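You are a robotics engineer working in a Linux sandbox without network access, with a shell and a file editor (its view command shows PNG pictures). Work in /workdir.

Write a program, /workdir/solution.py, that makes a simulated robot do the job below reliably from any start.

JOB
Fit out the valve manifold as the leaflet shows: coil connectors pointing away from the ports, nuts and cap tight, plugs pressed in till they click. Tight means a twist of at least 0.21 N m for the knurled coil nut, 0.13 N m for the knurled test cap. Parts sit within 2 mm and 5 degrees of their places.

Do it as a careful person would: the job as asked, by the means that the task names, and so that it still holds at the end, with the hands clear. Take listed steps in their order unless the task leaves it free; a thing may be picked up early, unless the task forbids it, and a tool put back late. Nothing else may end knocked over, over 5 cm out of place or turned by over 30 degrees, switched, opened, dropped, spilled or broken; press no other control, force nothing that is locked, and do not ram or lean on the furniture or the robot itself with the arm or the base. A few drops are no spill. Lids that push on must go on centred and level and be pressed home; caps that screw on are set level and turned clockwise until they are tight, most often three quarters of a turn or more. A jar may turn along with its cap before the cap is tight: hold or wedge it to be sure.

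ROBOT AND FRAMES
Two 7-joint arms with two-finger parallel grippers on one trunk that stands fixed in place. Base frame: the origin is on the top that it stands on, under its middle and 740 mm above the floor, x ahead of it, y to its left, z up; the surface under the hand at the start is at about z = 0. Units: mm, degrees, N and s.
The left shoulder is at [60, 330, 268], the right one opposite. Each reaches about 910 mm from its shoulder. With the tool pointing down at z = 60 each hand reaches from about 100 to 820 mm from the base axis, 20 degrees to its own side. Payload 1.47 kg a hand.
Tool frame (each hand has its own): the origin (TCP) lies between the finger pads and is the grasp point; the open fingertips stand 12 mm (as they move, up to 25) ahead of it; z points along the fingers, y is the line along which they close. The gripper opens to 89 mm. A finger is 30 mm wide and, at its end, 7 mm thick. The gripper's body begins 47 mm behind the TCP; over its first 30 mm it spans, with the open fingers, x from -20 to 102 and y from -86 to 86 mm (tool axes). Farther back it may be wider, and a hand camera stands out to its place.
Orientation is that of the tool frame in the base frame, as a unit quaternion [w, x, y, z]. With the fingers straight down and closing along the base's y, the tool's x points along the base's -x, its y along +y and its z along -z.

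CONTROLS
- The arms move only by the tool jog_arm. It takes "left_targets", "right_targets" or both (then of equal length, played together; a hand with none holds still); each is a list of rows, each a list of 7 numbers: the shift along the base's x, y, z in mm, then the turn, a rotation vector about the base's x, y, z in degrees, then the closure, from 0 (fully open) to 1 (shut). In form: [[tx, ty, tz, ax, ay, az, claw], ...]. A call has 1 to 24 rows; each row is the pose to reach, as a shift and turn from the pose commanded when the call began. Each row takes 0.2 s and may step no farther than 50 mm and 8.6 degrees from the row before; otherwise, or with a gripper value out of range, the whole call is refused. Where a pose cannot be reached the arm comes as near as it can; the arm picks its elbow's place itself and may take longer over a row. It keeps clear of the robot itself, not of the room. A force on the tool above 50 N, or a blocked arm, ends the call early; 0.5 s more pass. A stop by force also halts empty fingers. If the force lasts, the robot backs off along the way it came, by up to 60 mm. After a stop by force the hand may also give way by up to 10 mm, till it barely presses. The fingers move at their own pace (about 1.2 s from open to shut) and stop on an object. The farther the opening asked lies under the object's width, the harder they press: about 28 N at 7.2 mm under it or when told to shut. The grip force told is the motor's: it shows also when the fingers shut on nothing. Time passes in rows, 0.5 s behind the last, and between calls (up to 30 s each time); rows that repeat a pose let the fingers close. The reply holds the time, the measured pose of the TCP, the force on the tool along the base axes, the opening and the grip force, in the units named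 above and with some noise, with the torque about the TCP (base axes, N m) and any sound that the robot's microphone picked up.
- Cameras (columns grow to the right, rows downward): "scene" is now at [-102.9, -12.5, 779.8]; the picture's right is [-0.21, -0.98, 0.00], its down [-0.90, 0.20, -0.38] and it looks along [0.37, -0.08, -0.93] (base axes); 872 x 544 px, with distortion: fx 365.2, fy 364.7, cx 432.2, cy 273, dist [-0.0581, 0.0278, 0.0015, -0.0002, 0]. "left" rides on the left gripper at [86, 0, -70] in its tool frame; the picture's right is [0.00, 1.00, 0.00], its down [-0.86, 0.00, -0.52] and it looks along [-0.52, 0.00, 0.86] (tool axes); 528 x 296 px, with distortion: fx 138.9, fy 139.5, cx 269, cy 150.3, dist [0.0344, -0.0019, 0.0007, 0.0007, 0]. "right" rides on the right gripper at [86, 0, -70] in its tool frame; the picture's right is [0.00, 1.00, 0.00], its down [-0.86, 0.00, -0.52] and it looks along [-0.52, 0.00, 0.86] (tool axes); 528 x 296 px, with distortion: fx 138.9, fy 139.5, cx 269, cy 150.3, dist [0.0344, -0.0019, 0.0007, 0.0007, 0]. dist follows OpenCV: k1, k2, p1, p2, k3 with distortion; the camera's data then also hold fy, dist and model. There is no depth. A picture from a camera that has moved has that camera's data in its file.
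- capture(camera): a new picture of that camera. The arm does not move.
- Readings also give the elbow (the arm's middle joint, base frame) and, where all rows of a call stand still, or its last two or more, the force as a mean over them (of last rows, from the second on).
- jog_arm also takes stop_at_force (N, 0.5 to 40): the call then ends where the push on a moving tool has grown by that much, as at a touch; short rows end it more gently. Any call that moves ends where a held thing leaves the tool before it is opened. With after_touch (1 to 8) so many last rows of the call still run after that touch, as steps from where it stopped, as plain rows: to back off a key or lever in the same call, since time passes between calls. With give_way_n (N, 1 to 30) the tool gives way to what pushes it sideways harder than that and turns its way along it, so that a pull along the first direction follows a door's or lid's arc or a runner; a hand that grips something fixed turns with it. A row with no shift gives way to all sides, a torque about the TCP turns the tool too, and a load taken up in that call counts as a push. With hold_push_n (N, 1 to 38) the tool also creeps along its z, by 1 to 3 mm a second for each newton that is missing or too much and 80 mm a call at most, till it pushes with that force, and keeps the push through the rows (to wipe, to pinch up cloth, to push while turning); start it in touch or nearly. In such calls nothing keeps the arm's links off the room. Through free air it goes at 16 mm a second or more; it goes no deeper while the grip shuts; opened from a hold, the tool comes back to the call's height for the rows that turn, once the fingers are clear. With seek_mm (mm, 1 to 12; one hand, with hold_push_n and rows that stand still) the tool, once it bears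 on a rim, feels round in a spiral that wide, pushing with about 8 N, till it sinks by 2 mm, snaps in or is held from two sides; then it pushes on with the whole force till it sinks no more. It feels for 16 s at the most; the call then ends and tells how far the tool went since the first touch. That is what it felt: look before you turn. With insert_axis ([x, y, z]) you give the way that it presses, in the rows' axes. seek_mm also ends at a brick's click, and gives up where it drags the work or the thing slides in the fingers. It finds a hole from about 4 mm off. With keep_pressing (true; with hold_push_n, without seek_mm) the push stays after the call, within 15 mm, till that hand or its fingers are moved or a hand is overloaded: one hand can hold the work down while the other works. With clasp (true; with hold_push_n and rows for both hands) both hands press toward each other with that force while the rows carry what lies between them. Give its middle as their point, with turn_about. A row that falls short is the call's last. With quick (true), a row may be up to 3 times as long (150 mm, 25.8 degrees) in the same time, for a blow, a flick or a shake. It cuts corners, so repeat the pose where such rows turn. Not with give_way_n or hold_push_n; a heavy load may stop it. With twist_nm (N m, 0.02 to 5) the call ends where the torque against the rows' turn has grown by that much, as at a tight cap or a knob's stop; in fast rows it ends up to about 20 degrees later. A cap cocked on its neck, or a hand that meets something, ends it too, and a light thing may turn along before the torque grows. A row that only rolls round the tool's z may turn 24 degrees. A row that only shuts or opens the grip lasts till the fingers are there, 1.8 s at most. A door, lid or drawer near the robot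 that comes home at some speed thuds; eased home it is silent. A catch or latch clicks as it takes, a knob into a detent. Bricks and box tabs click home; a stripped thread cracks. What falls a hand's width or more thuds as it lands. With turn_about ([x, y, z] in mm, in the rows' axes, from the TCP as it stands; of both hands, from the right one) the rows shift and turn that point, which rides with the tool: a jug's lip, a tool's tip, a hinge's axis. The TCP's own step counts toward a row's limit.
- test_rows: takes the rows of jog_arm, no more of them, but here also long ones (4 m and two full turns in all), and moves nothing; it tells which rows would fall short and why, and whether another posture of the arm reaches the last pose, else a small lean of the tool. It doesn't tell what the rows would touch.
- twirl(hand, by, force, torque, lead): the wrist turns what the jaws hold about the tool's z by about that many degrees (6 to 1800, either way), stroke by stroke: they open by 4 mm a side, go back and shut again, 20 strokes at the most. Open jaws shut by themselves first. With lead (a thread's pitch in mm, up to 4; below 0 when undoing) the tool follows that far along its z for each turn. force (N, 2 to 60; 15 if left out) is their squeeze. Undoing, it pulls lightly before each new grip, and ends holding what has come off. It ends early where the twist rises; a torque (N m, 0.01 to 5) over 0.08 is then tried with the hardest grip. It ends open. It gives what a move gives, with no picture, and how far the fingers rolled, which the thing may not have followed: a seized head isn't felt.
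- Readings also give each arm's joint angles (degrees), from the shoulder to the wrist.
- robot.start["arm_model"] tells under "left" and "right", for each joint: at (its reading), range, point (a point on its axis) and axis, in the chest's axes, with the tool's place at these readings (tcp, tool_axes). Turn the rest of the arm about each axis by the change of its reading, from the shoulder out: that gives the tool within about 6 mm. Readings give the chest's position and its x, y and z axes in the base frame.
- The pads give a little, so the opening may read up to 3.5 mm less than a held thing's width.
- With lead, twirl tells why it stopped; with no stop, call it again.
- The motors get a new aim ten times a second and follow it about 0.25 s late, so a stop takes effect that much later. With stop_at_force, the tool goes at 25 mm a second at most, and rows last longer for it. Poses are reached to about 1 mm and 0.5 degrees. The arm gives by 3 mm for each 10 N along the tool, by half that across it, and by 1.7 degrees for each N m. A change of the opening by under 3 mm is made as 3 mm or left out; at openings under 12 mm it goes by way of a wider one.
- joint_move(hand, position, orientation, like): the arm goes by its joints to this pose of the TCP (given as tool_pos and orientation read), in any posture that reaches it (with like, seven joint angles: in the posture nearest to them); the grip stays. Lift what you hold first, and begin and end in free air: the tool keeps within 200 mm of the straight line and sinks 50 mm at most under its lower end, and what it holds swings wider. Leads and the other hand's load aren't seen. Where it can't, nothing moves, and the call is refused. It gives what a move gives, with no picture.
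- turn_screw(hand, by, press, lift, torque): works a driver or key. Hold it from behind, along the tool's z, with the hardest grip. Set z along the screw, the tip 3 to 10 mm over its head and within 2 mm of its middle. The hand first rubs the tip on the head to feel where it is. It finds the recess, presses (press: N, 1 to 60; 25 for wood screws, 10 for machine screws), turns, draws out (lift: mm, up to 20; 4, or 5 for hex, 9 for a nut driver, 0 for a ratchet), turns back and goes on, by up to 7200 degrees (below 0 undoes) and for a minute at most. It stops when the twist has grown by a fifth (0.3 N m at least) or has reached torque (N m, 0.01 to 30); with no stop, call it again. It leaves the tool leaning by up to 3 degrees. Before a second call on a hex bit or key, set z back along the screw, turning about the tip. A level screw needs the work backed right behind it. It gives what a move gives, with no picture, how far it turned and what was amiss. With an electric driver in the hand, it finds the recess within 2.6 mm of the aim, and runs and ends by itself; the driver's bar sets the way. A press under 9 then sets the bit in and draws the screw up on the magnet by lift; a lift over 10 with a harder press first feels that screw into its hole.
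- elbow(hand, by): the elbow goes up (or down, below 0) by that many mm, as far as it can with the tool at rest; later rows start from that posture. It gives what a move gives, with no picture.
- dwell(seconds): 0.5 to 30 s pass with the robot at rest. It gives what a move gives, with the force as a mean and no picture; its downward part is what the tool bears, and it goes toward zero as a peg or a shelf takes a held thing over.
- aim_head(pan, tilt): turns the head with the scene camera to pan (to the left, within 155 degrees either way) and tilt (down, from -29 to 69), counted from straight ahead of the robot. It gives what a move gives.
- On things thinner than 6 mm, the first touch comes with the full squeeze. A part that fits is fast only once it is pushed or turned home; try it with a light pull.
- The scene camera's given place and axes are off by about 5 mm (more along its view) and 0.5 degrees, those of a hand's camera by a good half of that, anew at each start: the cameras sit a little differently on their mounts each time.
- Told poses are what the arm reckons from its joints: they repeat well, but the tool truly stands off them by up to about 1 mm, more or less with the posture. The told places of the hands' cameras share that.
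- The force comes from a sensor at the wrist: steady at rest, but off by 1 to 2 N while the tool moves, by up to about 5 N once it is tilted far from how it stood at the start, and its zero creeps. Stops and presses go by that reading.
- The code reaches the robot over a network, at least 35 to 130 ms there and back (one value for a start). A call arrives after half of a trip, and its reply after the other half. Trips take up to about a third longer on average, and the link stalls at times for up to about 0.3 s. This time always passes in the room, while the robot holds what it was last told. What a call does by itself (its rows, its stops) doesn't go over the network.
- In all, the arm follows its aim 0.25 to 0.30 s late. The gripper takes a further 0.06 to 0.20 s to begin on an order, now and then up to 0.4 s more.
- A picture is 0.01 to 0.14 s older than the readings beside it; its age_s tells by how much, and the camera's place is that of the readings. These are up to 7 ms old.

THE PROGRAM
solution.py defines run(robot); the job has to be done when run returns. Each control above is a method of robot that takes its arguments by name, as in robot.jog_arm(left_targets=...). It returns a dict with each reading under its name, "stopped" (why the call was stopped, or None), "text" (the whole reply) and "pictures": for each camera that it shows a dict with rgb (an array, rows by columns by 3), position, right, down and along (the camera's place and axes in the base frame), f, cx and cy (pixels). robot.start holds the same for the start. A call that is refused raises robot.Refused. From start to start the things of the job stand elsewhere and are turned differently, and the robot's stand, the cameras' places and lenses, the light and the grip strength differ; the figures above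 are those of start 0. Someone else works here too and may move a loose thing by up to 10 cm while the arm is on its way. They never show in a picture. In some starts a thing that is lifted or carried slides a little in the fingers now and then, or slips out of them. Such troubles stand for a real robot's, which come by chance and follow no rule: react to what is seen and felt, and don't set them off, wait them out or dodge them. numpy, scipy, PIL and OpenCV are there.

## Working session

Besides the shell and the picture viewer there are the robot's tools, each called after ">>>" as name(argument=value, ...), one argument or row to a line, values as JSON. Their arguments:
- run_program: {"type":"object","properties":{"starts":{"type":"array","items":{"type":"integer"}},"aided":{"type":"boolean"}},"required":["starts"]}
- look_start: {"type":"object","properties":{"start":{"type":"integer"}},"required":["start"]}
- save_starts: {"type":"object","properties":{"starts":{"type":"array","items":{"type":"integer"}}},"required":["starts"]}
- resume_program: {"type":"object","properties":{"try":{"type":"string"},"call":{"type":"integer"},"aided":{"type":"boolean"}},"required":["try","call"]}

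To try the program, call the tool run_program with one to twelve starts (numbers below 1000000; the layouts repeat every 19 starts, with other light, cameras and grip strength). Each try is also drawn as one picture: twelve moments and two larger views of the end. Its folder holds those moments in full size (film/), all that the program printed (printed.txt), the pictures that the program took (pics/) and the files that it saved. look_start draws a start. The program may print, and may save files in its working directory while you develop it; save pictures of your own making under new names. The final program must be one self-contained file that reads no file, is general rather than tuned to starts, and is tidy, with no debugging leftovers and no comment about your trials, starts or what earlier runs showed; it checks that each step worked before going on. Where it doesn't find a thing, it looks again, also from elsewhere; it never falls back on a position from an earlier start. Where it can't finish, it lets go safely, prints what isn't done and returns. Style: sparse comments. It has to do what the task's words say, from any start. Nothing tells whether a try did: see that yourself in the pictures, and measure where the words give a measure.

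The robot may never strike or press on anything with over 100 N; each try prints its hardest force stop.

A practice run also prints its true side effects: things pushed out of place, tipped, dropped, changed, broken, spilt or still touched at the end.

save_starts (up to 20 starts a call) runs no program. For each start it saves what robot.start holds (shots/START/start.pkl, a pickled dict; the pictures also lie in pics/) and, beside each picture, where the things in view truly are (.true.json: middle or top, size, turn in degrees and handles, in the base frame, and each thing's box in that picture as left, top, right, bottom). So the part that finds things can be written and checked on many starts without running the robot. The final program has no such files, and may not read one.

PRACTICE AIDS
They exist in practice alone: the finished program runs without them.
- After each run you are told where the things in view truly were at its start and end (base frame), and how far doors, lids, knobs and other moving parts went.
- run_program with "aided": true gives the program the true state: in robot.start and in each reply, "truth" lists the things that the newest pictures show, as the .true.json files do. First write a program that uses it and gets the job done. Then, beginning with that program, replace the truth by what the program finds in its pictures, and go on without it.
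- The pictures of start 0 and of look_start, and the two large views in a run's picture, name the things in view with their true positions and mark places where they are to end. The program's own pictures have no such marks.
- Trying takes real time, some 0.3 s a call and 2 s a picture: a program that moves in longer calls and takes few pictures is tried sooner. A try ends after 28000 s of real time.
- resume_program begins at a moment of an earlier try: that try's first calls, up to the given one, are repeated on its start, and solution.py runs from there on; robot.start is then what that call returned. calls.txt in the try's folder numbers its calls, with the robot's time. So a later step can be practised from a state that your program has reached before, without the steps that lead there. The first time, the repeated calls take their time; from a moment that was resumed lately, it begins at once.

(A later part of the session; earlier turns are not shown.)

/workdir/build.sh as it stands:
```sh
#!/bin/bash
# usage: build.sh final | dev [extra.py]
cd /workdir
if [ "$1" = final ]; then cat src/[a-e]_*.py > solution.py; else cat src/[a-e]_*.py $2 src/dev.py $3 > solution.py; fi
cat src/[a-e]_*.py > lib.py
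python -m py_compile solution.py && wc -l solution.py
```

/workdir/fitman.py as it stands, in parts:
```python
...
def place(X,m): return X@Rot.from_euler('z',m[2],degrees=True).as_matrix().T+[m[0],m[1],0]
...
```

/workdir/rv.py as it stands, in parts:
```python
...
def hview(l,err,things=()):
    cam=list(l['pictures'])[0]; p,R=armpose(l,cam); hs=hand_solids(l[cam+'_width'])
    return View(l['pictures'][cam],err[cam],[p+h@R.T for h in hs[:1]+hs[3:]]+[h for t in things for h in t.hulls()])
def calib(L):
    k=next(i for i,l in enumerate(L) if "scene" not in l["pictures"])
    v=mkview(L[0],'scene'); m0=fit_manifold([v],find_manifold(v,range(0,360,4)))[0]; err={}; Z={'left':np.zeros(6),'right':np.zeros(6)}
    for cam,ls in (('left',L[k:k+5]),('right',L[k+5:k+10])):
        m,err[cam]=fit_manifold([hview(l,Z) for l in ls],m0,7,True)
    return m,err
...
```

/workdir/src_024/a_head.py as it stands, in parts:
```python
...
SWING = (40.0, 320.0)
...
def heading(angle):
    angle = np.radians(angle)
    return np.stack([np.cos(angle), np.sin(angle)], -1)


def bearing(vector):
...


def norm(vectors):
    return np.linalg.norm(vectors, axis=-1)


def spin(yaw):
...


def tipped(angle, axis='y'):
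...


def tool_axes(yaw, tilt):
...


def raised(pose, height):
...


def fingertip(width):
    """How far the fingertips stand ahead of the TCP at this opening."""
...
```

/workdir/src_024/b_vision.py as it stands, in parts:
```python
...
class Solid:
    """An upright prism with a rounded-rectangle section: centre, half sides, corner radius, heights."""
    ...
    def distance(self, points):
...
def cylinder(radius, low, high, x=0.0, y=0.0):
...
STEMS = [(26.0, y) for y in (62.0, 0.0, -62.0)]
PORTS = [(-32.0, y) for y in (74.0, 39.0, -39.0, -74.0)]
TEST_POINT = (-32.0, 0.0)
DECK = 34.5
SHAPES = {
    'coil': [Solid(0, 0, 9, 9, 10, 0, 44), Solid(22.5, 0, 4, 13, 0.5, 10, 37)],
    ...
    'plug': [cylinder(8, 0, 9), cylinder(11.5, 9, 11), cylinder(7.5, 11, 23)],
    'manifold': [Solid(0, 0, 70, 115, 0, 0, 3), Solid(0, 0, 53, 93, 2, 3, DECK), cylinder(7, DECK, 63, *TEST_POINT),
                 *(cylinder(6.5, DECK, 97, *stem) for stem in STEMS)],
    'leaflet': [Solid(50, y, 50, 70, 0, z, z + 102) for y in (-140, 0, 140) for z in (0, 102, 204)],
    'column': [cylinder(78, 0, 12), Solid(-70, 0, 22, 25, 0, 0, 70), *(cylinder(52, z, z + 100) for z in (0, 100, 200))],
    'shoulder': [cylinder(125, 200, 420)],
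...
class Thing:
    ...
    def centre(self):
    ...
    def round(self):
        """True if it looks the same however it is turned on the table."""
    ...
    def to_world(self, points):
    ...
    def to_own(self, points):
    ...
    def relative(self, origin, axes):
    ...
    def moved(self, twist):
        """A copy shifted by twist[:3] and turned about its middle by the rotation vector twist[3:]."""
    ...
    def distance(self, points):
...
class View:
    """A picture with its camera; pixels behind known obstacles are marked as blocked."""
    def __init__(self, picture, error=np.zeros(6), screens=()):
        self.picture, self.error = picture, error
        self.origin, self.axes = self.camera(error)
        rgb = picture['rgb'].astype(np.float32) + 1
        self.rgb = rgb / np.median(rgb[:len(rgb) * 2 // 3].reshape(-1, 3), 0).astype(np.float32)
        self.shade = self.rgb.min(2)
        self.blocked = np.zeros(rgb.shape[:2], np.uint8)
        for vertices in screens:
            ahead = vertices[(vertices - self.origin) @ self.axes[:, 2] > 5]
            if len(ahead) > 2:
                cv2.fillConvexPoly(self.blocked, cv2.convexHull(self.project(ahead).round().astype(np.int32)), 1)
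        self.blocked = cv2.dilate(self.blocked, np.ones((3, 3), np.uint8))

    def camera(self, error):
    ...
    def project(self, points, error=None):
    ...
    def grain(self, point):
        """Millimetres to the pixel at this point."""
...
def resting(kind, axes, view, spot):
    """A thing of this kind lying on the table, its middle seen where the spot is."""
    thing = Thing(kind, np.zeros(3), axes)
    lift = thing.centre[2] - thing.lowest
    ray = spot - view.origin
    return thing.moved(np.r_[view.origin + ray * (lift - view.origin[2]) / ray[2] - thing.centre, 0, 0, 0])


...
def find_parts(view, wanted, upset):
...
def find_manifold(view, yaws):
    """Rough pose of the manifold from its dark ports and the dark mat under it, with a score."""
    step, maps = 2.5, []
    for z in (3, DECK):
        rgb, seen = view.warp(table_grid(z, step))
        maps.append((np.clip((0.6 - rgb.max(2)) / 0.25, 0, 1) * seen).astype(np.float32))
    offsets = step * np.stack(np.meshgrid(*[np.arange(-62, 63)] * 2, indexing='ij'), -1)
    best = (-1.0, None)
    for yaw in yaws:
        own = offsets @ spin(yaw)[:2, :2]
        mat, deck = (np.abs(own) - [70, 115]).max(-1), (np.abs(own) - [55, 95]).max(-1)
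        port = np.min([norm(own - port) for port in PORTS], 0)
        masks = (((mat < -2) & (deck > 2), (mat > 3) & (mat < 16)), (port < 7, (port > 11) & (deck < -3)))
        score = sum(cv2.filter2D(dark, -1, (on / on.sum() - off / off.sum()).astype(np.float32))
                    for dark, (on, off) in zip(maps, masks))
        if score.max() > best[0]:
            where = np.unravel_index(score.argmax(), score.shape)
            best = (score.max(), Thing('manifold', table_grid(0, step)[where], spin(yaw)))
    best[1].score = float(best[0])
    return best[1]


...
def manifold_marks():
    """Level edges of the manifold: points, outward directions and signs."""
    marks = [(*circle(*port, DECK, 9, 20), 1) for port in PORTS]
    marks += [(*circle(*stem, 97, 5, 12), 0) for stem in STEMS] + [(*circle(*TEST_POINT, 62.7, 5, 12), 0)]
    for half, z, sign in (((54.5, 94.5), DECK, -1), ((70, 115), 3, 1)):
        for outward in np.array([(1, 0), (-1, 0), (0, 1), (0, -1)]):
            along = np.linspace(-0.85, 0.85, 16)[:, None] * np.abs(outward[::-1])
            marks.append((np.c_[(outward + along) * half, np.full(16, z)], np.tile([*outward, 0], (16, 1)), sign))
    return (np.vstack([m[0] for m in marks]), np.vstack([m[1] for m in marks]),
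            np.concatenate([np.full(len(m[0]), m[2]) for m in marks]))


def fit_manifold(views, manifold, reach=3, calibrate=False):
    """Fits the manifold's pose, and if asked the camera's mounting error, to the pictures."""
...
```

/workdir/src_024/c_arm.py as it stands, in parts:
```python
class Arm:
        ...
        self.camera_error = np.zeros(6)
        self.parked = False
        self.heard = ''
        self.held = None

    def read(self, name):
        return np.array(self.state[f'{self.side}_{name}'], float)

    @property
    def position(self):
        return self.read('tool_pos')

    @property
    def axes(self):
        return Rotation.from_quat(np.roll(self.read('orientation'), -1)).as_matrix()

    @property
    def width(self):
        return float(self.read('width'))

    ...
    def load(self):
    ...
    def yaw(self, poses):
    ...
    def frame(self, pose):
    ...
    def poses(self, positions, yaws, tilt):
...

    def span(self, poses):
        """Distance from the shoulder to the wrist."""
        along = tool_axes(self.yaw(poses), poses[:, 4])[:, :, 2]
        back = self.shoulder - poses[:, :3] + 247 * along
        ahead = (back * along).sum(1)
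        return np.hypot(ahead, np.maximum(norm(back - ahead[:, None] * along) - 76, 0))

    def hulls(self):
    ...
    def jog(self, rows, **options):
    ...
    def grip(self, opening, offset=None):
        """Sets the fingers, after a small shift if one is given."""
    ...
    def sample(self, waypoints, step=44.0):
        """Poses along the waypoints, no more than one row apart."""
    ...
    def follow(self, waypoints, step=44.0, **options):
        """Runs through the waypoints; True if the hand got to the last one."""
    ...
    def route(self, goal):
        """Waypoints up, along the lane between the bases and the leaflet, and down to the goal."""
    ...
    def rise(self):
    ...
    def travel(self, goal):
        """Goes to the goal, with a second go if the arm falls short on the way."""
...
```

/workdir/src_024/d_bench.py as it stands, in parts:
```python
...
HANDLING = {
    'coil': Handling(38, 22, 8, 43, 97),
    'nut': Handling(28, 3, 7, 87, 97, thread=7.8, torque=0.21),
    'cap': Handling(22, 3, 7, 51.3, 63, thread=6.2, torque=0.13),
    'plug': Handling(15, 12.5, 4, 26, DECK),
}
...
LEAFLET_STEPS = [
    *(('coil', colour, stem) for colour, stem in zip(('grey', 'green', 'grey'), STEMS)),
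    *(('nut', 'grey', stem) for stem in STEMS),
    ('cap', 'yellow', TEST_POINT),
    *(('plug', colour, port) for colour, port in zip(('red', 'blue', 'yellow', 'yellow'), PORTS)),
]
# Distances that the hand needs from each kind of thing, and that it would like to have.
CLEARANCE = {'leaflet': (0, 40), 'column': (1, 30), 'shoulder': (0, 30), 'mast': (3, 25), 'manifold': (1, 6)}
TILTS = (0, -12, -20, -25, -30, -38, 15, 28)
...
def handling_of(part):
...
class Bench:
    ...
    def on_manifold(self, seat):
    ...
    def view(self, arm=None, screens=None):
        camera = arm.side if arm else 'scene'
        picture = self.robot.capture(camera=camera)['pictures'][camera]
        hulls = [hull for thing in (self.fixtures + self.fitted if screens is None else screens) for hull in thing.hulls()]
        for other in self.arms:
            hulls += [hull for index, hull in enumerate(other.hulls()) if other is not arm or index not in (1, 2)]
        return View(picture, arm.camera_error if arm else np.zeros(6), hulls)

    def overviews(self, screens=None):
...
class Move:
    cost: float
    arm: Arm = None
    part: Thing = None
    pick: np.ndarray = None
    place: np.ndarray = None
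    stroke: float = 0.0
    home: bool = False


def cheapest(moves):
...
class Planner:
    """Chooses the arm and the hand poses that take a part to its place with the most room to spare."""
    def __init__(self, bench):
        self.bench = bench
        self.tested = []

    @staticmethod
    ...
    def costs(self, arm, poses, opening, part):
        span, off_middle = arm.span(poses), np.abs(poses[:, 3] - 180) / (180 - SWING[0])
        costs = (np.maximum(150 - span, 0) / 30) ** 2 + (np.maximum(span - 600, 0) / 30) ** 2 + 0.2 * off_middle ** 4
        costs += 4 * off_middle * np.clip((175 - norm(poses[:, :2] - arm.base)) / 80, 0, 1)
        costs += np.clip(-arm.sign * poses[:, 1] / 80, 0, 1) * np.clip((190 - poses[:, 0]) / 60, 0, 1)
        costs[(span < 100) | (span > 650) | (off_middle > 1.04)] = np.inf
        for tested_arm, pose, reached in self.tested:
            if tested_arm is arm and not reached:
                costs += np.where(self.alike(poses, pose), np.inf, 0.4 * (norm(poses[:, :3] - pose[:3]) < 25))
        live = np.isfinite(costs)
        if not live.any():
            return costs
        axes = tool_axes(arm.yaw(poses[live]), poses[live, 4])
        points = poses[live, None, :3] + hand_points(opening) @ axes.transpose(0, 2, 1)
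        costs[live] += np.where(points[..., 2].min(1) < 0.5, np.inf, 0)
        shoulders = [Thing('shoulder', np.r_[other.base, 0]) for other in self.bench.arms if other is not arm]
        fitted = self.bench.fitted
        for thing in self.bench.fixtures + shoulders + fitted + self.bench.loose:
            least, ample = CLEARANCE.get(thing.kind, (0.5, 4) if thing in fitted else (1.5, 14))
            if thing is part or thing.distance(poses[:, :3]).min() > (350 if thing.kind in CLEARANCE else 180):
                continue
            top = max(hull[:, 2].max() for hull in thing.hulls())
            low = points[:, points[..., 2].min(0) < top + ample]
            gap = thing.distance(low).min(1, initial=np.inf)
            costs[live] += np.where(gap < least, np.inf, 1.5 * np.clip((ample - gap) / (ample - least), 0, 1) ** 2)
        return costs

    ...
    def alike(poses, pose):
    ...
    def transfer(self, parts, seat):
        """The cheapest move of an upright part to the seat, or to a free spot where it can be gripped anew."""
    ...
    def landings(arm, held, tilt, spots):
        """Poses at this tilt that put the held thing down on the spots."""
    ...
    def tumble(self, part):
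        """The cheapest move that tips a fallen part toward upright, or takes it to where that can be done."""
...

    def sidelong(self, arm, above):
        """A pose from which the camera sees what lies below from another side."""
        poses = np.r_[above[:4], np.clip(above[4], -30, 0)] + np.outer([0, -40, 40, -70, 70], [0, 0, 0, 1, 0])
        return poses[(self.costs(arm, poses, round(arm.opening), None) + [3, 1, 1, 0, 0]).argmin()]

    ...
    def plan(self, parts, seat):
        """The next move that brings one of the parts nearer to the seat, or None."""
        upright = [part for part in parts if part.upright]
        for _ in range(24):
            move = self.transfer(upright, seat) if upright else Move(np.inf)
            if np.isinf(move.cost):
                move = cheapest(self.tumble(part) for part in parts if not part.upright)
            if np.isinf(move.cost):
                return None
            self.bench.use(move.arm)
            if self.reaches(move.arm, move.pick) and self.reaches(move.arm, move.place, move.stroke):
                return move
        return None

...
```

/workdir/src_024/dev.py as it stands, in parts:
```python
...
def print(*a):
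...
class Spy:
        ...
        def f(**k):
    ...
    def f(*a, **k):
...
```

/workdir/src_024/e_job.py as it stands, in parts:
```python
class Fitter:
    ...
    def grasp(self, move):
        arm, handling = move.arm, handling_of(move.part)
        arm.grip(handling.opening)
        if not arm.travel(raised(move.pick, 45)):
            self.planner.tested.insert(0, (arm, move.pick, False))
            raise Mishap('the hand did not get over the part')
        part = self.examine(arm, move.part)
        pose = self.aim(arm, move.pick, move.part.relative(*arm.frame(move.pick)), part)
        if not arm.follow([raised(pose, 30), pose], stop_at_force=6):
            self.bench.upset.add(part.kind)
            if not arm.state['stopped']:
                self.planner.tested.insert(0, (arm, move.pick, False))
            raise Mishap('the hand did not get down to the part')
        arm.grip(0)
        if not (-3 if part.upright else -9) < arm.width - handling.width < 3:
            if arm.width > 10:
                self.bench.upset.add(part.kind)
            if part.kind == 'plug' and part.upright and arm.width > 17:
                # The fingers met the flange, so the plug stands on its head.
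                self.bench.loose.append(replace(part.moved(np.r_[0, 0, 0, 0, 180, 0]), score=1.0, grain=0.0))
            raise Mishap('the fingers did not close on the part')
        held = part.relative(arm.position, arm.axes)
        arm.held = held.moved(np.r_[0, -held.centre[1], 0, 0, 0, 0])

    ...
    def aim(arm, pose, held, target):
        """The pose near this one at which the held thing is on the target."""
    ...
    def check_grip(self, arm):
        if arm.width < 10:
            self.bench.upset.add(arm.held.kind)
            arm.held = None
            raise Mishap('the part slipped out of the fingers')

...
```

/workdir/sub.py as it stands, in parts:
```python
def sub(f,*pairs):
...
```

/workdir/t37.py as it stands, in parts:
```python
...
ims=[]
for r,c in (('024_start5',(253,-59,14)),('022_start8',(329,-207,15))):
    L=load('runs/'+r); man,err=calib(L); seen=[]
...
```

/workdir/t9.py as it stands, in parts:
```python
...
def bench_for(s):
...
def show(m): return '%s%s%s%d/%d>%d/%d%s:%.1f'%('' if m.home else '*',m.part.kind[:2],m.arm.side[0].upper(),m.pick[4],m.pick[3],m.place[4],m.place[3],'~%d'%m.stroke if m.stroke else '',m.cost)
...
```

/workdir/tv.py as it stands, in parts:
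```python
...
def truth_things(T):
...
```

```bash
cd /workdir && cat > e1.py <<'EOF'
from sub import sub
sub('src/b_vision.py',
("cylinder(78, 0, 12)", "cylinder(65, 0, 12)"),
("""    'manifold': [Solid(0, 0, 70, 115, 0, 0, 3), Solid(0, 0, 53, 93, 2, 3, DECK), cylinder(7, DECK, 63, *TEST_POINT),
                 *(cylinder(6.5, DECK, 97, *stem) for stem in STEMS)],
""", """    'mat': [Solid(0, 0, 70, 115, 0, 0, MAT)],
    'manifold': [Solid(0, 0, 53, 93, 2, MAT, DECK), cylinder(7, DECK, 63, *TEST_POINT),
                 *(cylinder(6.5, DECK, 97, *stem) for stem in STEMS)],
"""),
("DECK = 34.5\n", "MAT, DECK = 3.0, 34.5\n"),
("""        self.blocked = np.zeros(rgb.shape[:2], np.uint8)
        for vertices in screens:
            ahead = vertices[(vertices - self.origin) @ self.axes[:, 2] > 5]
            if len(ahead) > 2:
                cv2.fillConvexPoly(self.blocked, cv2.convexHull(self.project(ahead).round().astype(np.int32)), 1)
        self.blocked = cv2.dilate(self.blocked, np.ones((3, 3), np.uint8))
""", """        self.blocked, self.mat = self.mask(screens), None

    def mask(self, hulls):
        mask = np.zeros(self.shade.shape, np.uint8)
        for vertices in hulls:
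            ahead = vertices[(vertices - self.origin) @ self.axes[:, 2] > 5]
            if len(ahead) > 2:
                cv2.fillConvexPoly(mask, cv2.convexHull(self.project(ahead).round().astype(np.int32)), 1)
        return cv2.dilate(mask, np.ones((3, 3), np.uint8))

    def veil(self, mat):
        \"\"\"Paints the dark mat in the table's colour, so that coloured parts can be found on it too.\"\"\"
        self.mat, inside = mat, self.mask(mat.hulls())
        around = (cv2.dilate(inside, np.ones((9, 9), np.uint8)) > inside) & (self.blocked == 0)
        if around.any():
            plain = np.clip((0.23 - np.ptp(self.rgb, axis=2)) / 0.15, 0, 1) * inside
            self.rgb += plain[..., None] * (np.median(self.rgb[around], 0) - self.rgb)
            self.shade = self.rgb.min(2)

    def floor(self, spot):
        return MAT if self.mat and self.mat.distance(spot * [1, 1, 0]) <= 0 else 0.0
"""),
("    lift = thing.centre[2] - thing.lowest\n", "    lift = thing.centre[2] - thing.lowest + view.floor(spot)\n"),
("    for z in (3, DECK):", "    for z in (MAT, DECK):"),
("((70, 115), 3, 1)", "((70, 115), MAT, 1)"),
)
sub('src/c_arm.py',
("""    def span(self, poses):
        \"\"\"Distance from the shoulder to the wrist.\"\"\"
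        along = tool_axes(self.yaw(poses), poses[:, 4])[:, :, 2]
        back = self.shoulder - poses[:, :3] + 247 * along
        ahead = (back * along).sum(1)
        return np.hypot(ahead, np.maximum(norm(back - ahead[:, None] * along) - 76, 0))
""", """    def wrists(self, poses):
        \"\"\"Middles of the wrist joint, which stands off the tool's axis toward the shoulder.\"\"\"
        along = tool_axes(self.yaw(poses), poses[:, 4])[:, :, 2]
        behind = poses[:, :3] - 247 * along
        aside = np.cross(along, np.cross(self.shoulder - behind, along))
        return behind + aside * 76 / np.maximum(norm(aside), 76)[:, None]
"""))
sub('src/d_bench.py',
("'mast': (3, 25), 'manifold': (1, 6)}", "'mast': (3, 25), 'manifold': (1, 6),\n             'mat': (1, 2)}"),
("""    @property
    def fixtures(self):
        return self.furniture + [self.manifold]
""", """    @property
    def fixtures(self):
        return self.furniture + [self.manifold, replace(self.manifold, kind='mat')]
"""),
("""        hulls = [hull for thing in (self.fixtures + self.fitted if screens is None else screens) for hull in thing.hulls()]
        for other in self.arms:
            hulls += [hull for index, hull in enumerate(other.hulls()) if other is not arm or index not in (1, 2)]
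        return View(picture, arm.camera_error if arm else np.zeros(6), hulls)
""", """        screens = self.fixtures + self.fitted if screens is None else screens
        veiled = [thing for thing in screens if thing.kind == 'mat' and self.upset & {'cap', 'plug'}]
        hulls = [hull for thing in screens if thing not in veiled for hull in thing.hulls()]
        for other in self.arms:
            hulls += [hull for index, hull in enumerate(other.hulls()) if other is not arm or index not in (1, 2)]
        view = View(picture, arm.camera_error if arm else np.zeros(6), hulls)
        for mat in veiled:
            view.veil(mat)
        return view
"""),
("""    stroke: float = 0.0
    home: bool = False
""", """    stroke: float = 0.0
    home: bool = False
    anyhow: bool = False
"""),
("        self.tested = []\n", "        self.tested, self.shunned = [], []\n"),
("""        span, off_middle = arm.span(poses), np.abs(poses[:, 3] - 180) / (180 - SWING[0])
""", """        wrists = arm.wrists(poses)
        span, off_middle = norm(wrists - arm.shoulder), np.abs(poses[:, 3] - 180) / (180 - SWING[0])
"""),
("""        live = np.isfinite(costs)
""", """        costs += sum(1.5 * self.alike(poses, pose) for shunned_arm, pose in self.shunned if shunned_arm is arm)
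        live = np.isfinite(costs)
"""),
("""            if thing is part or thing.distance(poses[:, :3]).min() > (350 if thing.kind in CLEARANCE else 180):
                continue
""", """            if thing not in self.bench.furniture + shoulders:
                costs[thing.distance(wrists) < 70] = np.inf
            if thing is part or thing.distance(poses[:, :3]).min() > (350 if thing.kind in CLEARANCE else 180):
                continue
"""),
("""    def sidelong(self, arm, above):
""", """    def fetch(self, part):
        \"\"\"The cheapest move that takes a small part out of a tight corner, gripped anyhow.\"\"\"
        moves, spots, handling = [], self.spots(part), handling_of(part)
        swings, offsets = (grid.ravel() for grid in np.meshgrid(np.linspace(*SWING, 29), [-9, 0, 9]))
        for arm in self.bench.arms:
            for tilt in (0, -20, 20, -35, 35):
                yaws, (cos, sin) = bearing(part.centre[:2] - arm.base) + swings, heading(tilt)
                depths = (part.centre[2] - MAT - 2 - 15 * abs(sin) - offsets * sin) / cos
                pinches = np.c_[offsets, 0 * offsets, fingertip(handling.width) - depths]
                picks = arm.poses(part.centre - np.einsum('nij,nj->ni', tool_axes(yaws, tilt), pinches), yaws, tilt)
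                costs = self.costs(arm, picks, handling.opening, part) + 0.04 * np.abs(offsets) + 0.01 * abs(tilt)
                costs += np.where(depths < 1, np.inf, 0.2 * np.maximum(6 - depths, 0))
                if costs.min() < cheapest(moves).cost:
                    pick = picks[costs.argmin()]
                    places = self.landings(arm, part.relative(*arm.frame(pick)), tilt, spots)
                    totals = costs.min() + self.costs(arm, places, handling.opening, part)
                    moves.append(Move(totals.min(), arm, part, pick, places[totals.argmin()], anyhow=True))
        return cheapest(moves)

    def sidelong(self, arm, above):
"""),
("""            if np.isinf(move.cost):
                return None
""", """            if np.isinf(move.cost):
                move = cheapest(self.fetch(part) for part in parts if part.kind != 'coil')
            if np.isinf(move.cost):
                return None
"""),
)
sub('src/e_job.py',
("""            if not arm.state['stopped']:
                self.planner.tested.insert(0, (arm, move.pick, False))
""", """            if arm.state['stopped']:
                self.planner.shunned.append((arm, move.pick))
            else:
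                self.planner.tested.insert(0, (arm, move.pick, False))
"""),
("""        if not (-3 if part.upright else -9) < arm.width - handling.width < 3:
""", """        if not (arm.width > 10 if move.anyhow else (-3 if part.upright else -9) < arm.width - handling.width < 3):
"""),
("""        if arm.width < 10:
""", """        if arm.width < 10 or 'left the tool' in (arm.state['stopped'] or ''):
"""),
)
EOF
python e1.py && ./build.sh dev x5.py && cat rv.py fall.py t9.py && grep -n "span" t*.py | head
```

```text
1555 solution.py
from tv import *
import re
def armpose(l,cam):
    return np.array(l[cam+'_tool_pos']),Rot.from_quat(np.roll(l[cam+'_orientation'],-1)).as_matrix()
def hview(l,err,things=()):
    cam=list(l['pictures'])[0]; p,R=armpose(l,cam); hs=hand_solids(l[cam+'_width'])
    return View(l['pictures'][cam],err[cam],[p+h@R.T for h in hs[:1]+hs[3:]]+[h for t in things for h in t.hulls()])
def calib(L):
    k=next(i for i,l in enumerate(L) if "scene" not in l["pictures"])
    v=mkview(L[0],'scene'); m0=fit_manifold([v],find_manifold(v,range(0,360,4)))[0]; err={}; Z={'left':np.zeros(6),'right':np.zeros(6)}
    for cam,ls in (('left',L[k:k+5]),('right',L[k+5:k+10])):
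        m,err[cam]=fit_manifold([hview(l,Z) for l in ls],m0,7,True)
    return m,err
def near_things(l,man):
    cam=list(l['pictures'])[0]
    return [t for t in truth_things(l['truth']) if t.origin[2]>10]
from rv import *
def fallen_samples(run):
    L=load('runs/'+run); man,err=calib(L); out=[]
    for i,l in enumerate(L):
        cam=list(l['pictures'])[0]
        if cam=='scene' or i<12: continue
        p,R=armpose(l,cam)
        for t in l.get('truth',[]):
            if t['name'] in NAME and t['centre'][2]<30 and norm(p[:2]-t['centre'][:2])<35 and l[cam+'_width']>25 and p[2]-t['centre'][2]>50: out.append((run,i,t,l,err))
    return out
def crop(l,err,c,size=34,k=150):
    v=hview(l,err); u=v.project(np.array(c)); h=max(size/v.grain(np.array(c)),8)
    M=np.array([[2*h/k,0,u[0]-h],[0,2*h/k,u[1]-h]]); return cv2.warpAffine(bgr(l),M,(k,k),flags=cv2.INTER_CUBIC|cv2.WARP_INVERSE_MAP)
if __name__=='__main__':
    S=[]
    for r in glob.glob('runs/020*')+['runs/019_start10']: S+=fallen_samples(r[5:])
    pickle.dump(S,open('v/samples.pkl','wb'))
    from collections import Counter
    print(Counter((s[0],NAME[s[2]['name']],s[2]['tilt']) for s in S if s[2]['tilt']>5))
# offline planner check on true layouts
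from tv import *
class FakeRobot:
    def __init__(s,st): s.start=st
def bench_for(s):
    st=pickle.load(open(f'shots/{s}/start.pkl','rb')); T={}
    for c in ('scene','left','right'):
        for t in json.load(open(f'shots/{s}/pics/000_{c}.true.json'))['things']: T[(t['name'],tuple(t['centre']))]=t
    T=list(T.values()); b=Bench(FakeRobot(st))
    m=[t for t in T if t['name']=='valve manifold'][0]; b.manifold=Thing('manifold',np.r_[m['centre'][:2],0])
    t=[t for t in T if t['name']=='leaflet'][0]; ax=spin(t['yaw']+90)
    b.furniture+=[Thing('leaflet',np.r_[t['centre'][:2],0]-96*ax[:,0],Rot.from_euler('ZY',[t['yaw']+90,27],degrees=True).as_matrix())]
    b.loose=truth_things(T)
    for a in b.arms: a.parked=True
    return b
def show(m): return '%s%s%s%d/%d>%d/%d%s:%.1f'%('' if m.home else '*',m.part.kind[:2],m.arm.side[0].upper(),m.pick[4],m.pick[3],m.place[4],m.place[3],'~%d'%m.stroke if m.stroke else '',m.cost)
def after(m):
    t=m.part.relative(*m.arm.frame(m.pick)).placed(*m.arm.frame(m.place)); return t.moved(np.r_[0,0,-t.lowest,0,0,0])
if __name__=='__main__':
  for s in map(int,sys.argv[1:]):
    b=bench_for(s); P=Planner(b); out=[]; t0=time.time()
    for kind,colour,xy in LEAFLET_STEPS:
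        seat=Thing(kind,np.r_[xy,HANDLING[kind].seat],colour=colour).placed(b.manifold.origin,b.manifold.axes)
        parts=[p for p in b.loose if p.kind==kind]
        if not parts: out.append('none'); b.filled.append(seat.relative(b.manifold.origin,b.manifold.axes)); continue
        parts=parts[:1]
        for k in range(3):
            m=P.transfer(parts,seat)
            if np.isinf(m.cost): out.append('FAIL %s %s'%(kind,parts[0].origin[:2])); b.loose.remove(parts[0]); break
            for a in b.arms: a.parked=a is not m.arm
            if m.cost>1.7 or not m.home: out.append(show(m))
            b.loose.remove(m.part)
            if m.home: break
            parts=[after(m)]; b.loose+=parts
        b.filled.append(seat.relative(b.manifold.origin,b.manifold.axes))
    print(s,' '.join(out),'%.0fs'%(time.time()-t0),flush=True)
t14.py:5:        r=[]; span=arm.span(p[None])[0]
t14.py:6:        if span<100 or span>650: r.append('sp%d'%span)
t14.py:13:        out.append('%d:'%p[3]+(','.join(r) or 'OK%.1f(sp%d)'%(P.costs(arm,p[None],opening,part)[0],span)))
```

```bash
cd /workdir && cat > t38.py <<'EOF'
# parts on the mat: vision with the veil, then the planner
from fall import *
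for r,c in (('024_start5',(253,-59,14)),('022_start8',(329,-207,15))):
    L=load('runs/'+r); man,err=calib(L); seen=[]; c=np.array(c,float)
    for i,l in enumerate(L):
        T=[t for t in l.get('truth',[]) if norm(np.subtract(t['centre'],c))<2]
        if T:
            cam=list(l['pictures'])[0]
            if cam=='scene': continue
            v0=View(l['pictures'][cam],err[cam])
            if any(norm(v0.origin-o)<30 for o in seen): continue
            seen.append(v0.origin)
            m=fit_manifold([hview(l,err)],man,7)[0]; m=m if m.score>40 else man
            fitted=[t for t in truth_things([t for t in l['truth'] if t['name'] in NAME]) if t.origin[2]>20]
            v=hview(l,err,[m]+fitted); v.veil(replace(m,kind='mat'))
            F=[f for f in find_parts(v,['plug'],{'plug'}) if m.distance(f.centre)>6]
            print(r,i,cam,'%.1f'%v.grain(c),T[0]['centre'],T[0]['tilt'],T[0]['yaw'],[(f.colour,np.round(f.centre).tolist(),round(f.score,2),round(f.axes[2,2],2)) for f in F if norm(f.centre-c)<120], man.to_own(c).round())
EOF
python t38.py; python t35.py 024_start33 nut 129,-267,0 50 51 52
```

```text
024_start5 59 right 1.7 [253.0, -59.0, 14.0] 109 60.0 [('yellow', [253.0, -58.0, 14.0], 0.69, np.float64(-0.31))] [ -12. -110.   14.]
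024_start5 61 left 5.0 [253.0, -59.0, 14.0] 109 60.0 [] [ -12. -110.   14.]
024_start5 62 left 3.6 [253.0, -59.0, 14.0] 109 60.0 [] [ -12. -110.   14.]
024_start5 63 left 3.2 [253.0, -59.0, 14.0] 109 60.0 [] [ -12. -110.   14.]
024_start5 64 left 2.1 [253.0, -59.0, 14.0] 109 60.0 [('yellow', [252.0, -58.0, 14.0], 0.72, np.float64(-0.31))] [ -12. -110.   14.]
024_start5 65 right 4.5 [253.0, -59.0, 14.0] 109 60.0 [] [ -12. -110.   14.]
024_start5 66 right 3.4 [253.0, -59.0, 14.0] 109 60.0 [] [ -12. -110.   14.]
024_start5 67 right 3.0 [253.0, -59.0, 14.0] 109 60.0 [('yellow', [254.0, -60.0, 14.0], 0.59, np.float64(-0.31))] [ -12. -110.   14.]
024_start5 68 right 2.6 [253.0, -59.0, 14.0] 109 60.0 [] [ -12. -110.   14.]
024_start5 72 right 4.0 [253.0, -59.0, 14.0] 109 60.0 [] [ -12. -110.   14.]
022_start8 66 right 2.0 [329.0, -207.0, 15.0] 180 19.0 [('yellow', [403.0, -214.0, 12.0], 0.7, np.float64(1.0)), ('blue', [328.0, -205.0, 14.0], 0.64, np.float64(-1.0))] [  64. -108.   15.]
022_start8 68 right 4.0 [329.0, -207.0, 15.0] 180 19.0 [] [  64. -108.   15.]
022_start8 69 right 2.9 [329.0, -207.0, 15.0] 180 19.0 [('yellow', [403.0, -214.0, 12.0], 0.79, np.float64(1.0)), ('blue', [330.0, -206.0, 15.0], 0.69, np.float64(0.36))] [  64. -108.   15.]
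022_start8 70 right 2.4 [329.0, -207.0, 15.0] 180 19.0 [('blue', [326.0, -203.0, 14.0], 0.7, np.float64(-0.31)), ('yellow', [403.0, -213.0, 12.0], 0.7, np.float64(1.0))] [  64. -108.   15.]
022_start8 71 right 2.9 [329.0, -207.0, 15.0] 180 19.0 [('yellow', [401.0, -211.0, 12.0], 0.74, np.float64(1.0))] [  64. -108.   15.]
022_start8 72 left 5.5 [329.0, -207.0, 15.0] 180 19.0 [] [  64. -108.   15.]
022_start8 73 left 3.6 [329.0, -207.0, 15.0] 180 19.0 [] [  64. -108.   15.]
022_start8 74 left 3.2 [329.0, -207.0, 15.0] 180 19.0 [('blue', [327.0, -209.0, 11.0], 0.83, np.float64(-0.31)), ('yellow', [404.0, -210.0, 12.0], 0.73, np.float64(0.36))] [  64. -108.   15.]
022_start8 75 left 1.6 [329.0, -207.0, 15.0] 180 19.0 [] [  64. -108.   15.]
022_start8 111 right 1.4 [329.0, -207.0, 15.0] 180 19.0 [('blue', [327.0, -203.0, 14.0], 0.74, np.float64(-0.31)), ('yellow', [403.0, -213.0, 12.0], 0.69, np.float64(1.0))] [  64. -108.   15.]
022_start8 112 right 1.0 [329.0, -207.0, 15.0] 180 19.0 [('yellow', [403.0, -214.0, 12.0], 0.76, np.float64(1.0))] [  64. -108.   15.]
50 0.775591330053172 [ 127.4  -266.32    0.  ]
51 0.8391706144750661 [ 127.41 -266.66    0.  ]
52 0.8321288767475241 [ 127.09 -266.99    0.  ]
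```

```bash
cd /workdir && (python t9.py 0 1 2 3 4 5 6 7 8 9 > v/n1.txt & python t9.py 10 11 12 13 14 15 16 17 18 > v/n2.txt; wait); cat src_024/[a-e]_*.py > lib.py; (python t9.py 0 1 2 3 4 5 6 7 8 9 > v/o1.txt & python t9.py 10 11 12 13 14 15 16 17 18 > v/o2.txt; wait); ./build.sh dev x5.py; diff <(cat v/o1.txt v/o2.txt | sed -E 's/ [0-9]+s$//') <(cat v/n1.txt v/n2.txt| sed -E 's/ [0-9]+s$//'); cat v/n1.txt v/n2.txt
```

```text
Still running in the background as job /tmp/bash_jobs.1000/a0e1ce1d48f9 (pid 8485).
```

```bash
cat /tmp/bash_jobs.1000/a0e1ce1d48f9/stdout /tmp/bash_jobs.1000/a0e1ce1d48f9/stderr | cut -c1-220
```

```text
1555 solution.py
2c2
< 1 *coL-30/97>-30/226:2.1 *nuR-25/180>-25/180:3.3 plR-12/180>-12/249:1.8 *plR-20/180>-20/180:1.7
---
> 1 *coL-30/97>-30/226:2.1 *nuL28/137>28/137:2.9 plR-12/180>-12/249:1.8 *plR-20/180>-20/180:1.7
4c4
< 3 *plR-25/180>-25/180:2.4 plL-12/263>-12/110:1.8
---
> 3 *plR-25/180>-25/180:2.0 plL-12/263>-12/110:1.8
6,7c6,7
< 5 *plR-20/180>-20/166:1.7
< 6 *coL-30/265>-30/225:1.9 *nuL-25/180>-25/180:2.3 caL-12/221>-12/207~54:3.6 plL-12/180>-12/180:2.7 plL-12/193>-12/180:5.4 plL-12/152>-12/152:3.4 plL-20/111>-20/125:1.9
---
> 5 *plR-20/180>-20/166:1.6
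> 6 *coL-30/265>-30/225:1.9 *nuL-25/180>-25/180:1.8 caL-12/221>-12/207~54:3.6 plL-12/180>-12/180:2.7 plL-12/193>-12/180:5.4 plL-12/152>-12/152:3.4 plL-20/111>-20/125:1.9
12c12
< 11 *nuR-25/180>-25/180:2.6
---
> 11 *nuR-25/180>-25/180:2.0
15c15
< 14 *coR0/92>0/241:2.6 *nuR-25/180>-25/180:2.5 *nuR-12/166>-12/166:1.4
---
> 14 *coR0/92>0/241:2.6 *nuR-25/180>-25/180:1.8 *nuR-12/166>-12/166:1.4
18c18
< 17 *coL-30/239>-30/226:3.0 *nuL-20/263>-20/234:1.6 *nuL15/137>15/137:1.4
---
> 17 *coL-30/239>-30/226:2.8 *nuL-20/263>-20/234:1.6 *nuL15/137>15/137:1.4
0 *coL15/321>15/122:1.7 *plR-20/179>-20/180:1.8 41s
1 *coL-30/97>-30/226:2.1 *nuL28/137>28/137:2.9 plR-12/180>-12/249:1.8 *plR-20/180>-20/180:1.7 52s
2 coL-12/161>-12/54:1.8 *nuR-12/180>-12/180:1.6 plR-12/110>-12/249:1.8 41s
3 *plR-25/180>-25/180:2.0 plL-12/263>-12/110:1.8 37s
4 *coL-12/195>-12/140:1.7 *coL-30/109>-30/141:2.5 *plR-30/69>-30/125:2.4 41s
5 *plR-20/180>-20/166:1.6 39s
6 *coL-30/265>-30/225:1.9 *nuL-25/180>-25/180:1.8 caL-12/221>-12/207~54:3.6 plL-12/180>-12/180:2.7 plL-12/193>-12/180:5.4 plL-12/152>-12/152:3.4 plL-20/111>-20/125:1.9 29s
7 *coR-30/94>-30/113:2.1 27s
8  28s
9 *nuR-12/166>-12/166:1.6 *caL-12/180>-12/180:2.0 *plL-20/263>-20/235:2.0 58s
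10 coR0/138>0/309:2.2 *nuR-20/166>-20/166:1.8 *nuR-12/180>-12/180:1.4 *caR-25/82>-25/124:2.0 49s
11 *nuR-25/180>-25/180:2.0 37s
12 plR-12/166>-12/291:2.1 32s
13 none plL-12/96>-12/152:2.0 plL15/123>15/66:1.9 *plL-38/289>-38/234:2.6 35s
14 *coR0/92>0/241:2.6 *nuR-25/180>-25/180:1.8 *nuR-12/166>-12/166:1.4 48s
15 *nuR-38/84>-38/125:2.3 *nuR-12/180>-12/180:1.4 *nuR-12/180>-12/180:1.4 plL-12/263>-12/124:1.8 51s
16 *coL28/172>28/157:1.9 31s
17 *coL-30/239>-30/226:2.8 *nuL-20/263>-20/234:1.6 *nuL15/137>15/137:1.4 48s
18  33s
```

```bash
cd /workdir && cat > t39.py <<'EOF'
# fetch from the mat rim
from t9 import *
def one(s):
    b=bench_for(s); P=Planner(b); b.loose=[]; out=[]; t0=time.time()
    b.filled=[Thing(k,np.r_[xy,HANDLING[k].seat],colour=c) for k,c,xy in LEAFLET_STEPS[:8]]
    seat=b.on_manifold(Thing('plug',np.r_[PORTS[1],26]))
    rng=np.random.default_rng(s)
    for xy in ((-12,-107),(64,-108),(20,107),(67,30),(67,0),(-67,20),(-67,80),(80,-20),(0,120)):
        ax=spin(rng.uniform(0,360))@[tipped(108),np.eye(3),tipped(180)][rng.choice([0,0,0,1,2])]
        p=Thing('plug',np.zeros(3),ax); p=p.moved(np.r_[b.manifold.to_world([*xy,0])[:2]-p.centre[:2],3*(abs(xy[0])<70 and abs(xy[1])<115)-p.lowest,0,0,0]); b.loose=[p]
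        m=P.transfer([p],seat) if p.upright else P.tumble(p); tag='T'
        if np.isinf(m.cost): m=P.fetch(p); tag='F'
        out.append('%s %.1f %s %s'%(xy,ax[2,2],tag,show(m) if np.isfinite(m.cost) else 'FAIL'))
    return '%d %.0fs\n  '%(s,time.time()-t0)+'\n  '.join(out)
import multiprocessing as mp
for o in mp.Pool(2).map(one,[5,8,6,13]): print(o)
EOF
python t39.py
```

```text
5 60s
  (-12, -107) -0.3 F *plL0/150>0/180:1.0
  (64, -108) -1.0 T *plL-22/195>53/180:0.3
  (20, 107) -1.0 F *plL0/308>0/180:1.1
  (67, 30) -0.3 F FAIL
  (67, 0) -0.3 F FAIL
  (-67, 20) -0.3 F *plR0/288>0/180:0.5
  (-67, 80) -0.3 F *plR0/278>0/180:0.4
  (80, -20) 1.0 T plR-12/124>-12/263:1.5
  (0, 120) -0.3 F *plR0/199>0/180:0.6
8 63s
  (-12, -107) -0.3 F *plL0/160>0/180:0.9
  (64, -108) -1.0 T *plR53/272>-22/180:0.2
  (20, 107) 1.0 F *plR0/209>0/180:1.0
  (67, 30) -1.0 F *plR-20/141>-20/180:1.6
  (67, 0) -0.3 F FAIL
  (-67, 20) -0.3 F *plL0/71>0/180:0.5
  (-67, 80) -1.0 F *plR0/288>0/180:1.3
  (80, -20) -0.3 F *plL0/239>0/180:1.5
  (0, 120) -0.3 T *plR-38/186>57/208:2.4
6 41s
  (-12, -107) -0.3 F *plL0/131>0/180:1.6
  (64, -108) -0.3 T *plL-25/165>-25/180:4.0
  (20, 107) -0.3 F *plL0/247>0/180:2.2
  (67, 30) -1.0 F *plL-20/180>-20/180:1.5
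  (67, 0) 1.0 F *plL-20/189>-20/180:1.5
  (-67, 20) -0.3 F FAIL
  (-67, 80) 1.0 F FAIL
  (80, -20) -0.3 F *plL0/189>0/180:1.5
  (0, 120) -1.0 T *plL53/60>-22/180:0.4
13 49s
  (-12, -107) -1.0 F *plL0/131>0/180:1.1
  (64, -108) -1.0 T *plL-22/147>53/180:0.3
  (20, 107) -0.3 F *plL0/257>0/180:1.0
  (67, 30) -0.3 F FAIL
  (67, 0) 1.0 F *plL-20/198>-20/179:1.6
  (-67, 20) -0.3 F FAIL
  (-67, 80) -1.0 F FAIL
  (80, -20) -0.3 F *plL0/199>0/180:1.4
  (0, 120) 1.0 T plL15/80>15/66:2.2
```

```bash
cd /workdir && cat > x5.py <<'EOF'

_grasp, _chaos = Fitter.grasp, {}
def _slipping(self, move):
    _grasp(self, move)
    start = self.bench.robot.start; pan = start['head pan, tilt'][0]; arm = move.arm
    rng = _chaos.setdefault('rng', np.random.default_rng(int(abs(pan) * 10) + SEED))
    if pan in MATDROP and move.part.kind in ('cap', 'plug') and move.home and _chaos.get('n', 0) < 3 and _chaos.get('last') != len(self.bench.filled):
        _chaos['n'] = _chaos.get('n', 0) + 1; _chaos['last'] = len(self.bench.filled)
        xy = [(rng.uniform(-50, 0), 108), (rng.uniform(-50, 0), -108), (-68, rng.uniform(-80, 80))][_chaos['n'] - 1]
        pose = self.aim(arm, move.place, arm.held, Thing(move.part.kind, self.bench.manifold.to_world([*xy, 38])))
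        print('EXP mat drop', xy); arm.travel(raised(pose, 40)); arm.follow([pose], stop_at_force=5); arm.grip(arm.width + 8); arm.rise(); arm.grip(0); self.check_grip(arm)
    if pan not in INJECT or rng.random() > CHANCE or _chaos.get('n', 0) >= MOST: return
    _chaos['n'] = _chaos.get('n', 0) + 1
    poses = arm.sample(arm.route(raised(move.place, 150 - move.place[2])))
    k = min(int(rng.choice([2, 2, 3, 4, 5, 7, 9, 11])), len(poses) - 3)
    rows = arm.rows(poses[:k + 3], arm.position, arm.axes); rows[k:, 6] = 1 - (arm.width + 8) / 87.8
    print('EXP slip row', k); arm.jog(rows); arm.opening = 5; arm.grip(0); self.check_grip(arm)
Fitter.grasp = _slipping
SEED, CHANCE, MOST, INJECT, MATDROP = 1, 0.25, 3, (-1.4, -12.4, 3.7, -5.8, 14.3, 27.3, 19.6, -9.8), (5.6, -11.4)
EOF
./build.sh dev x5.py; cp -r src src_025
```

```text
1560 solution.py
```

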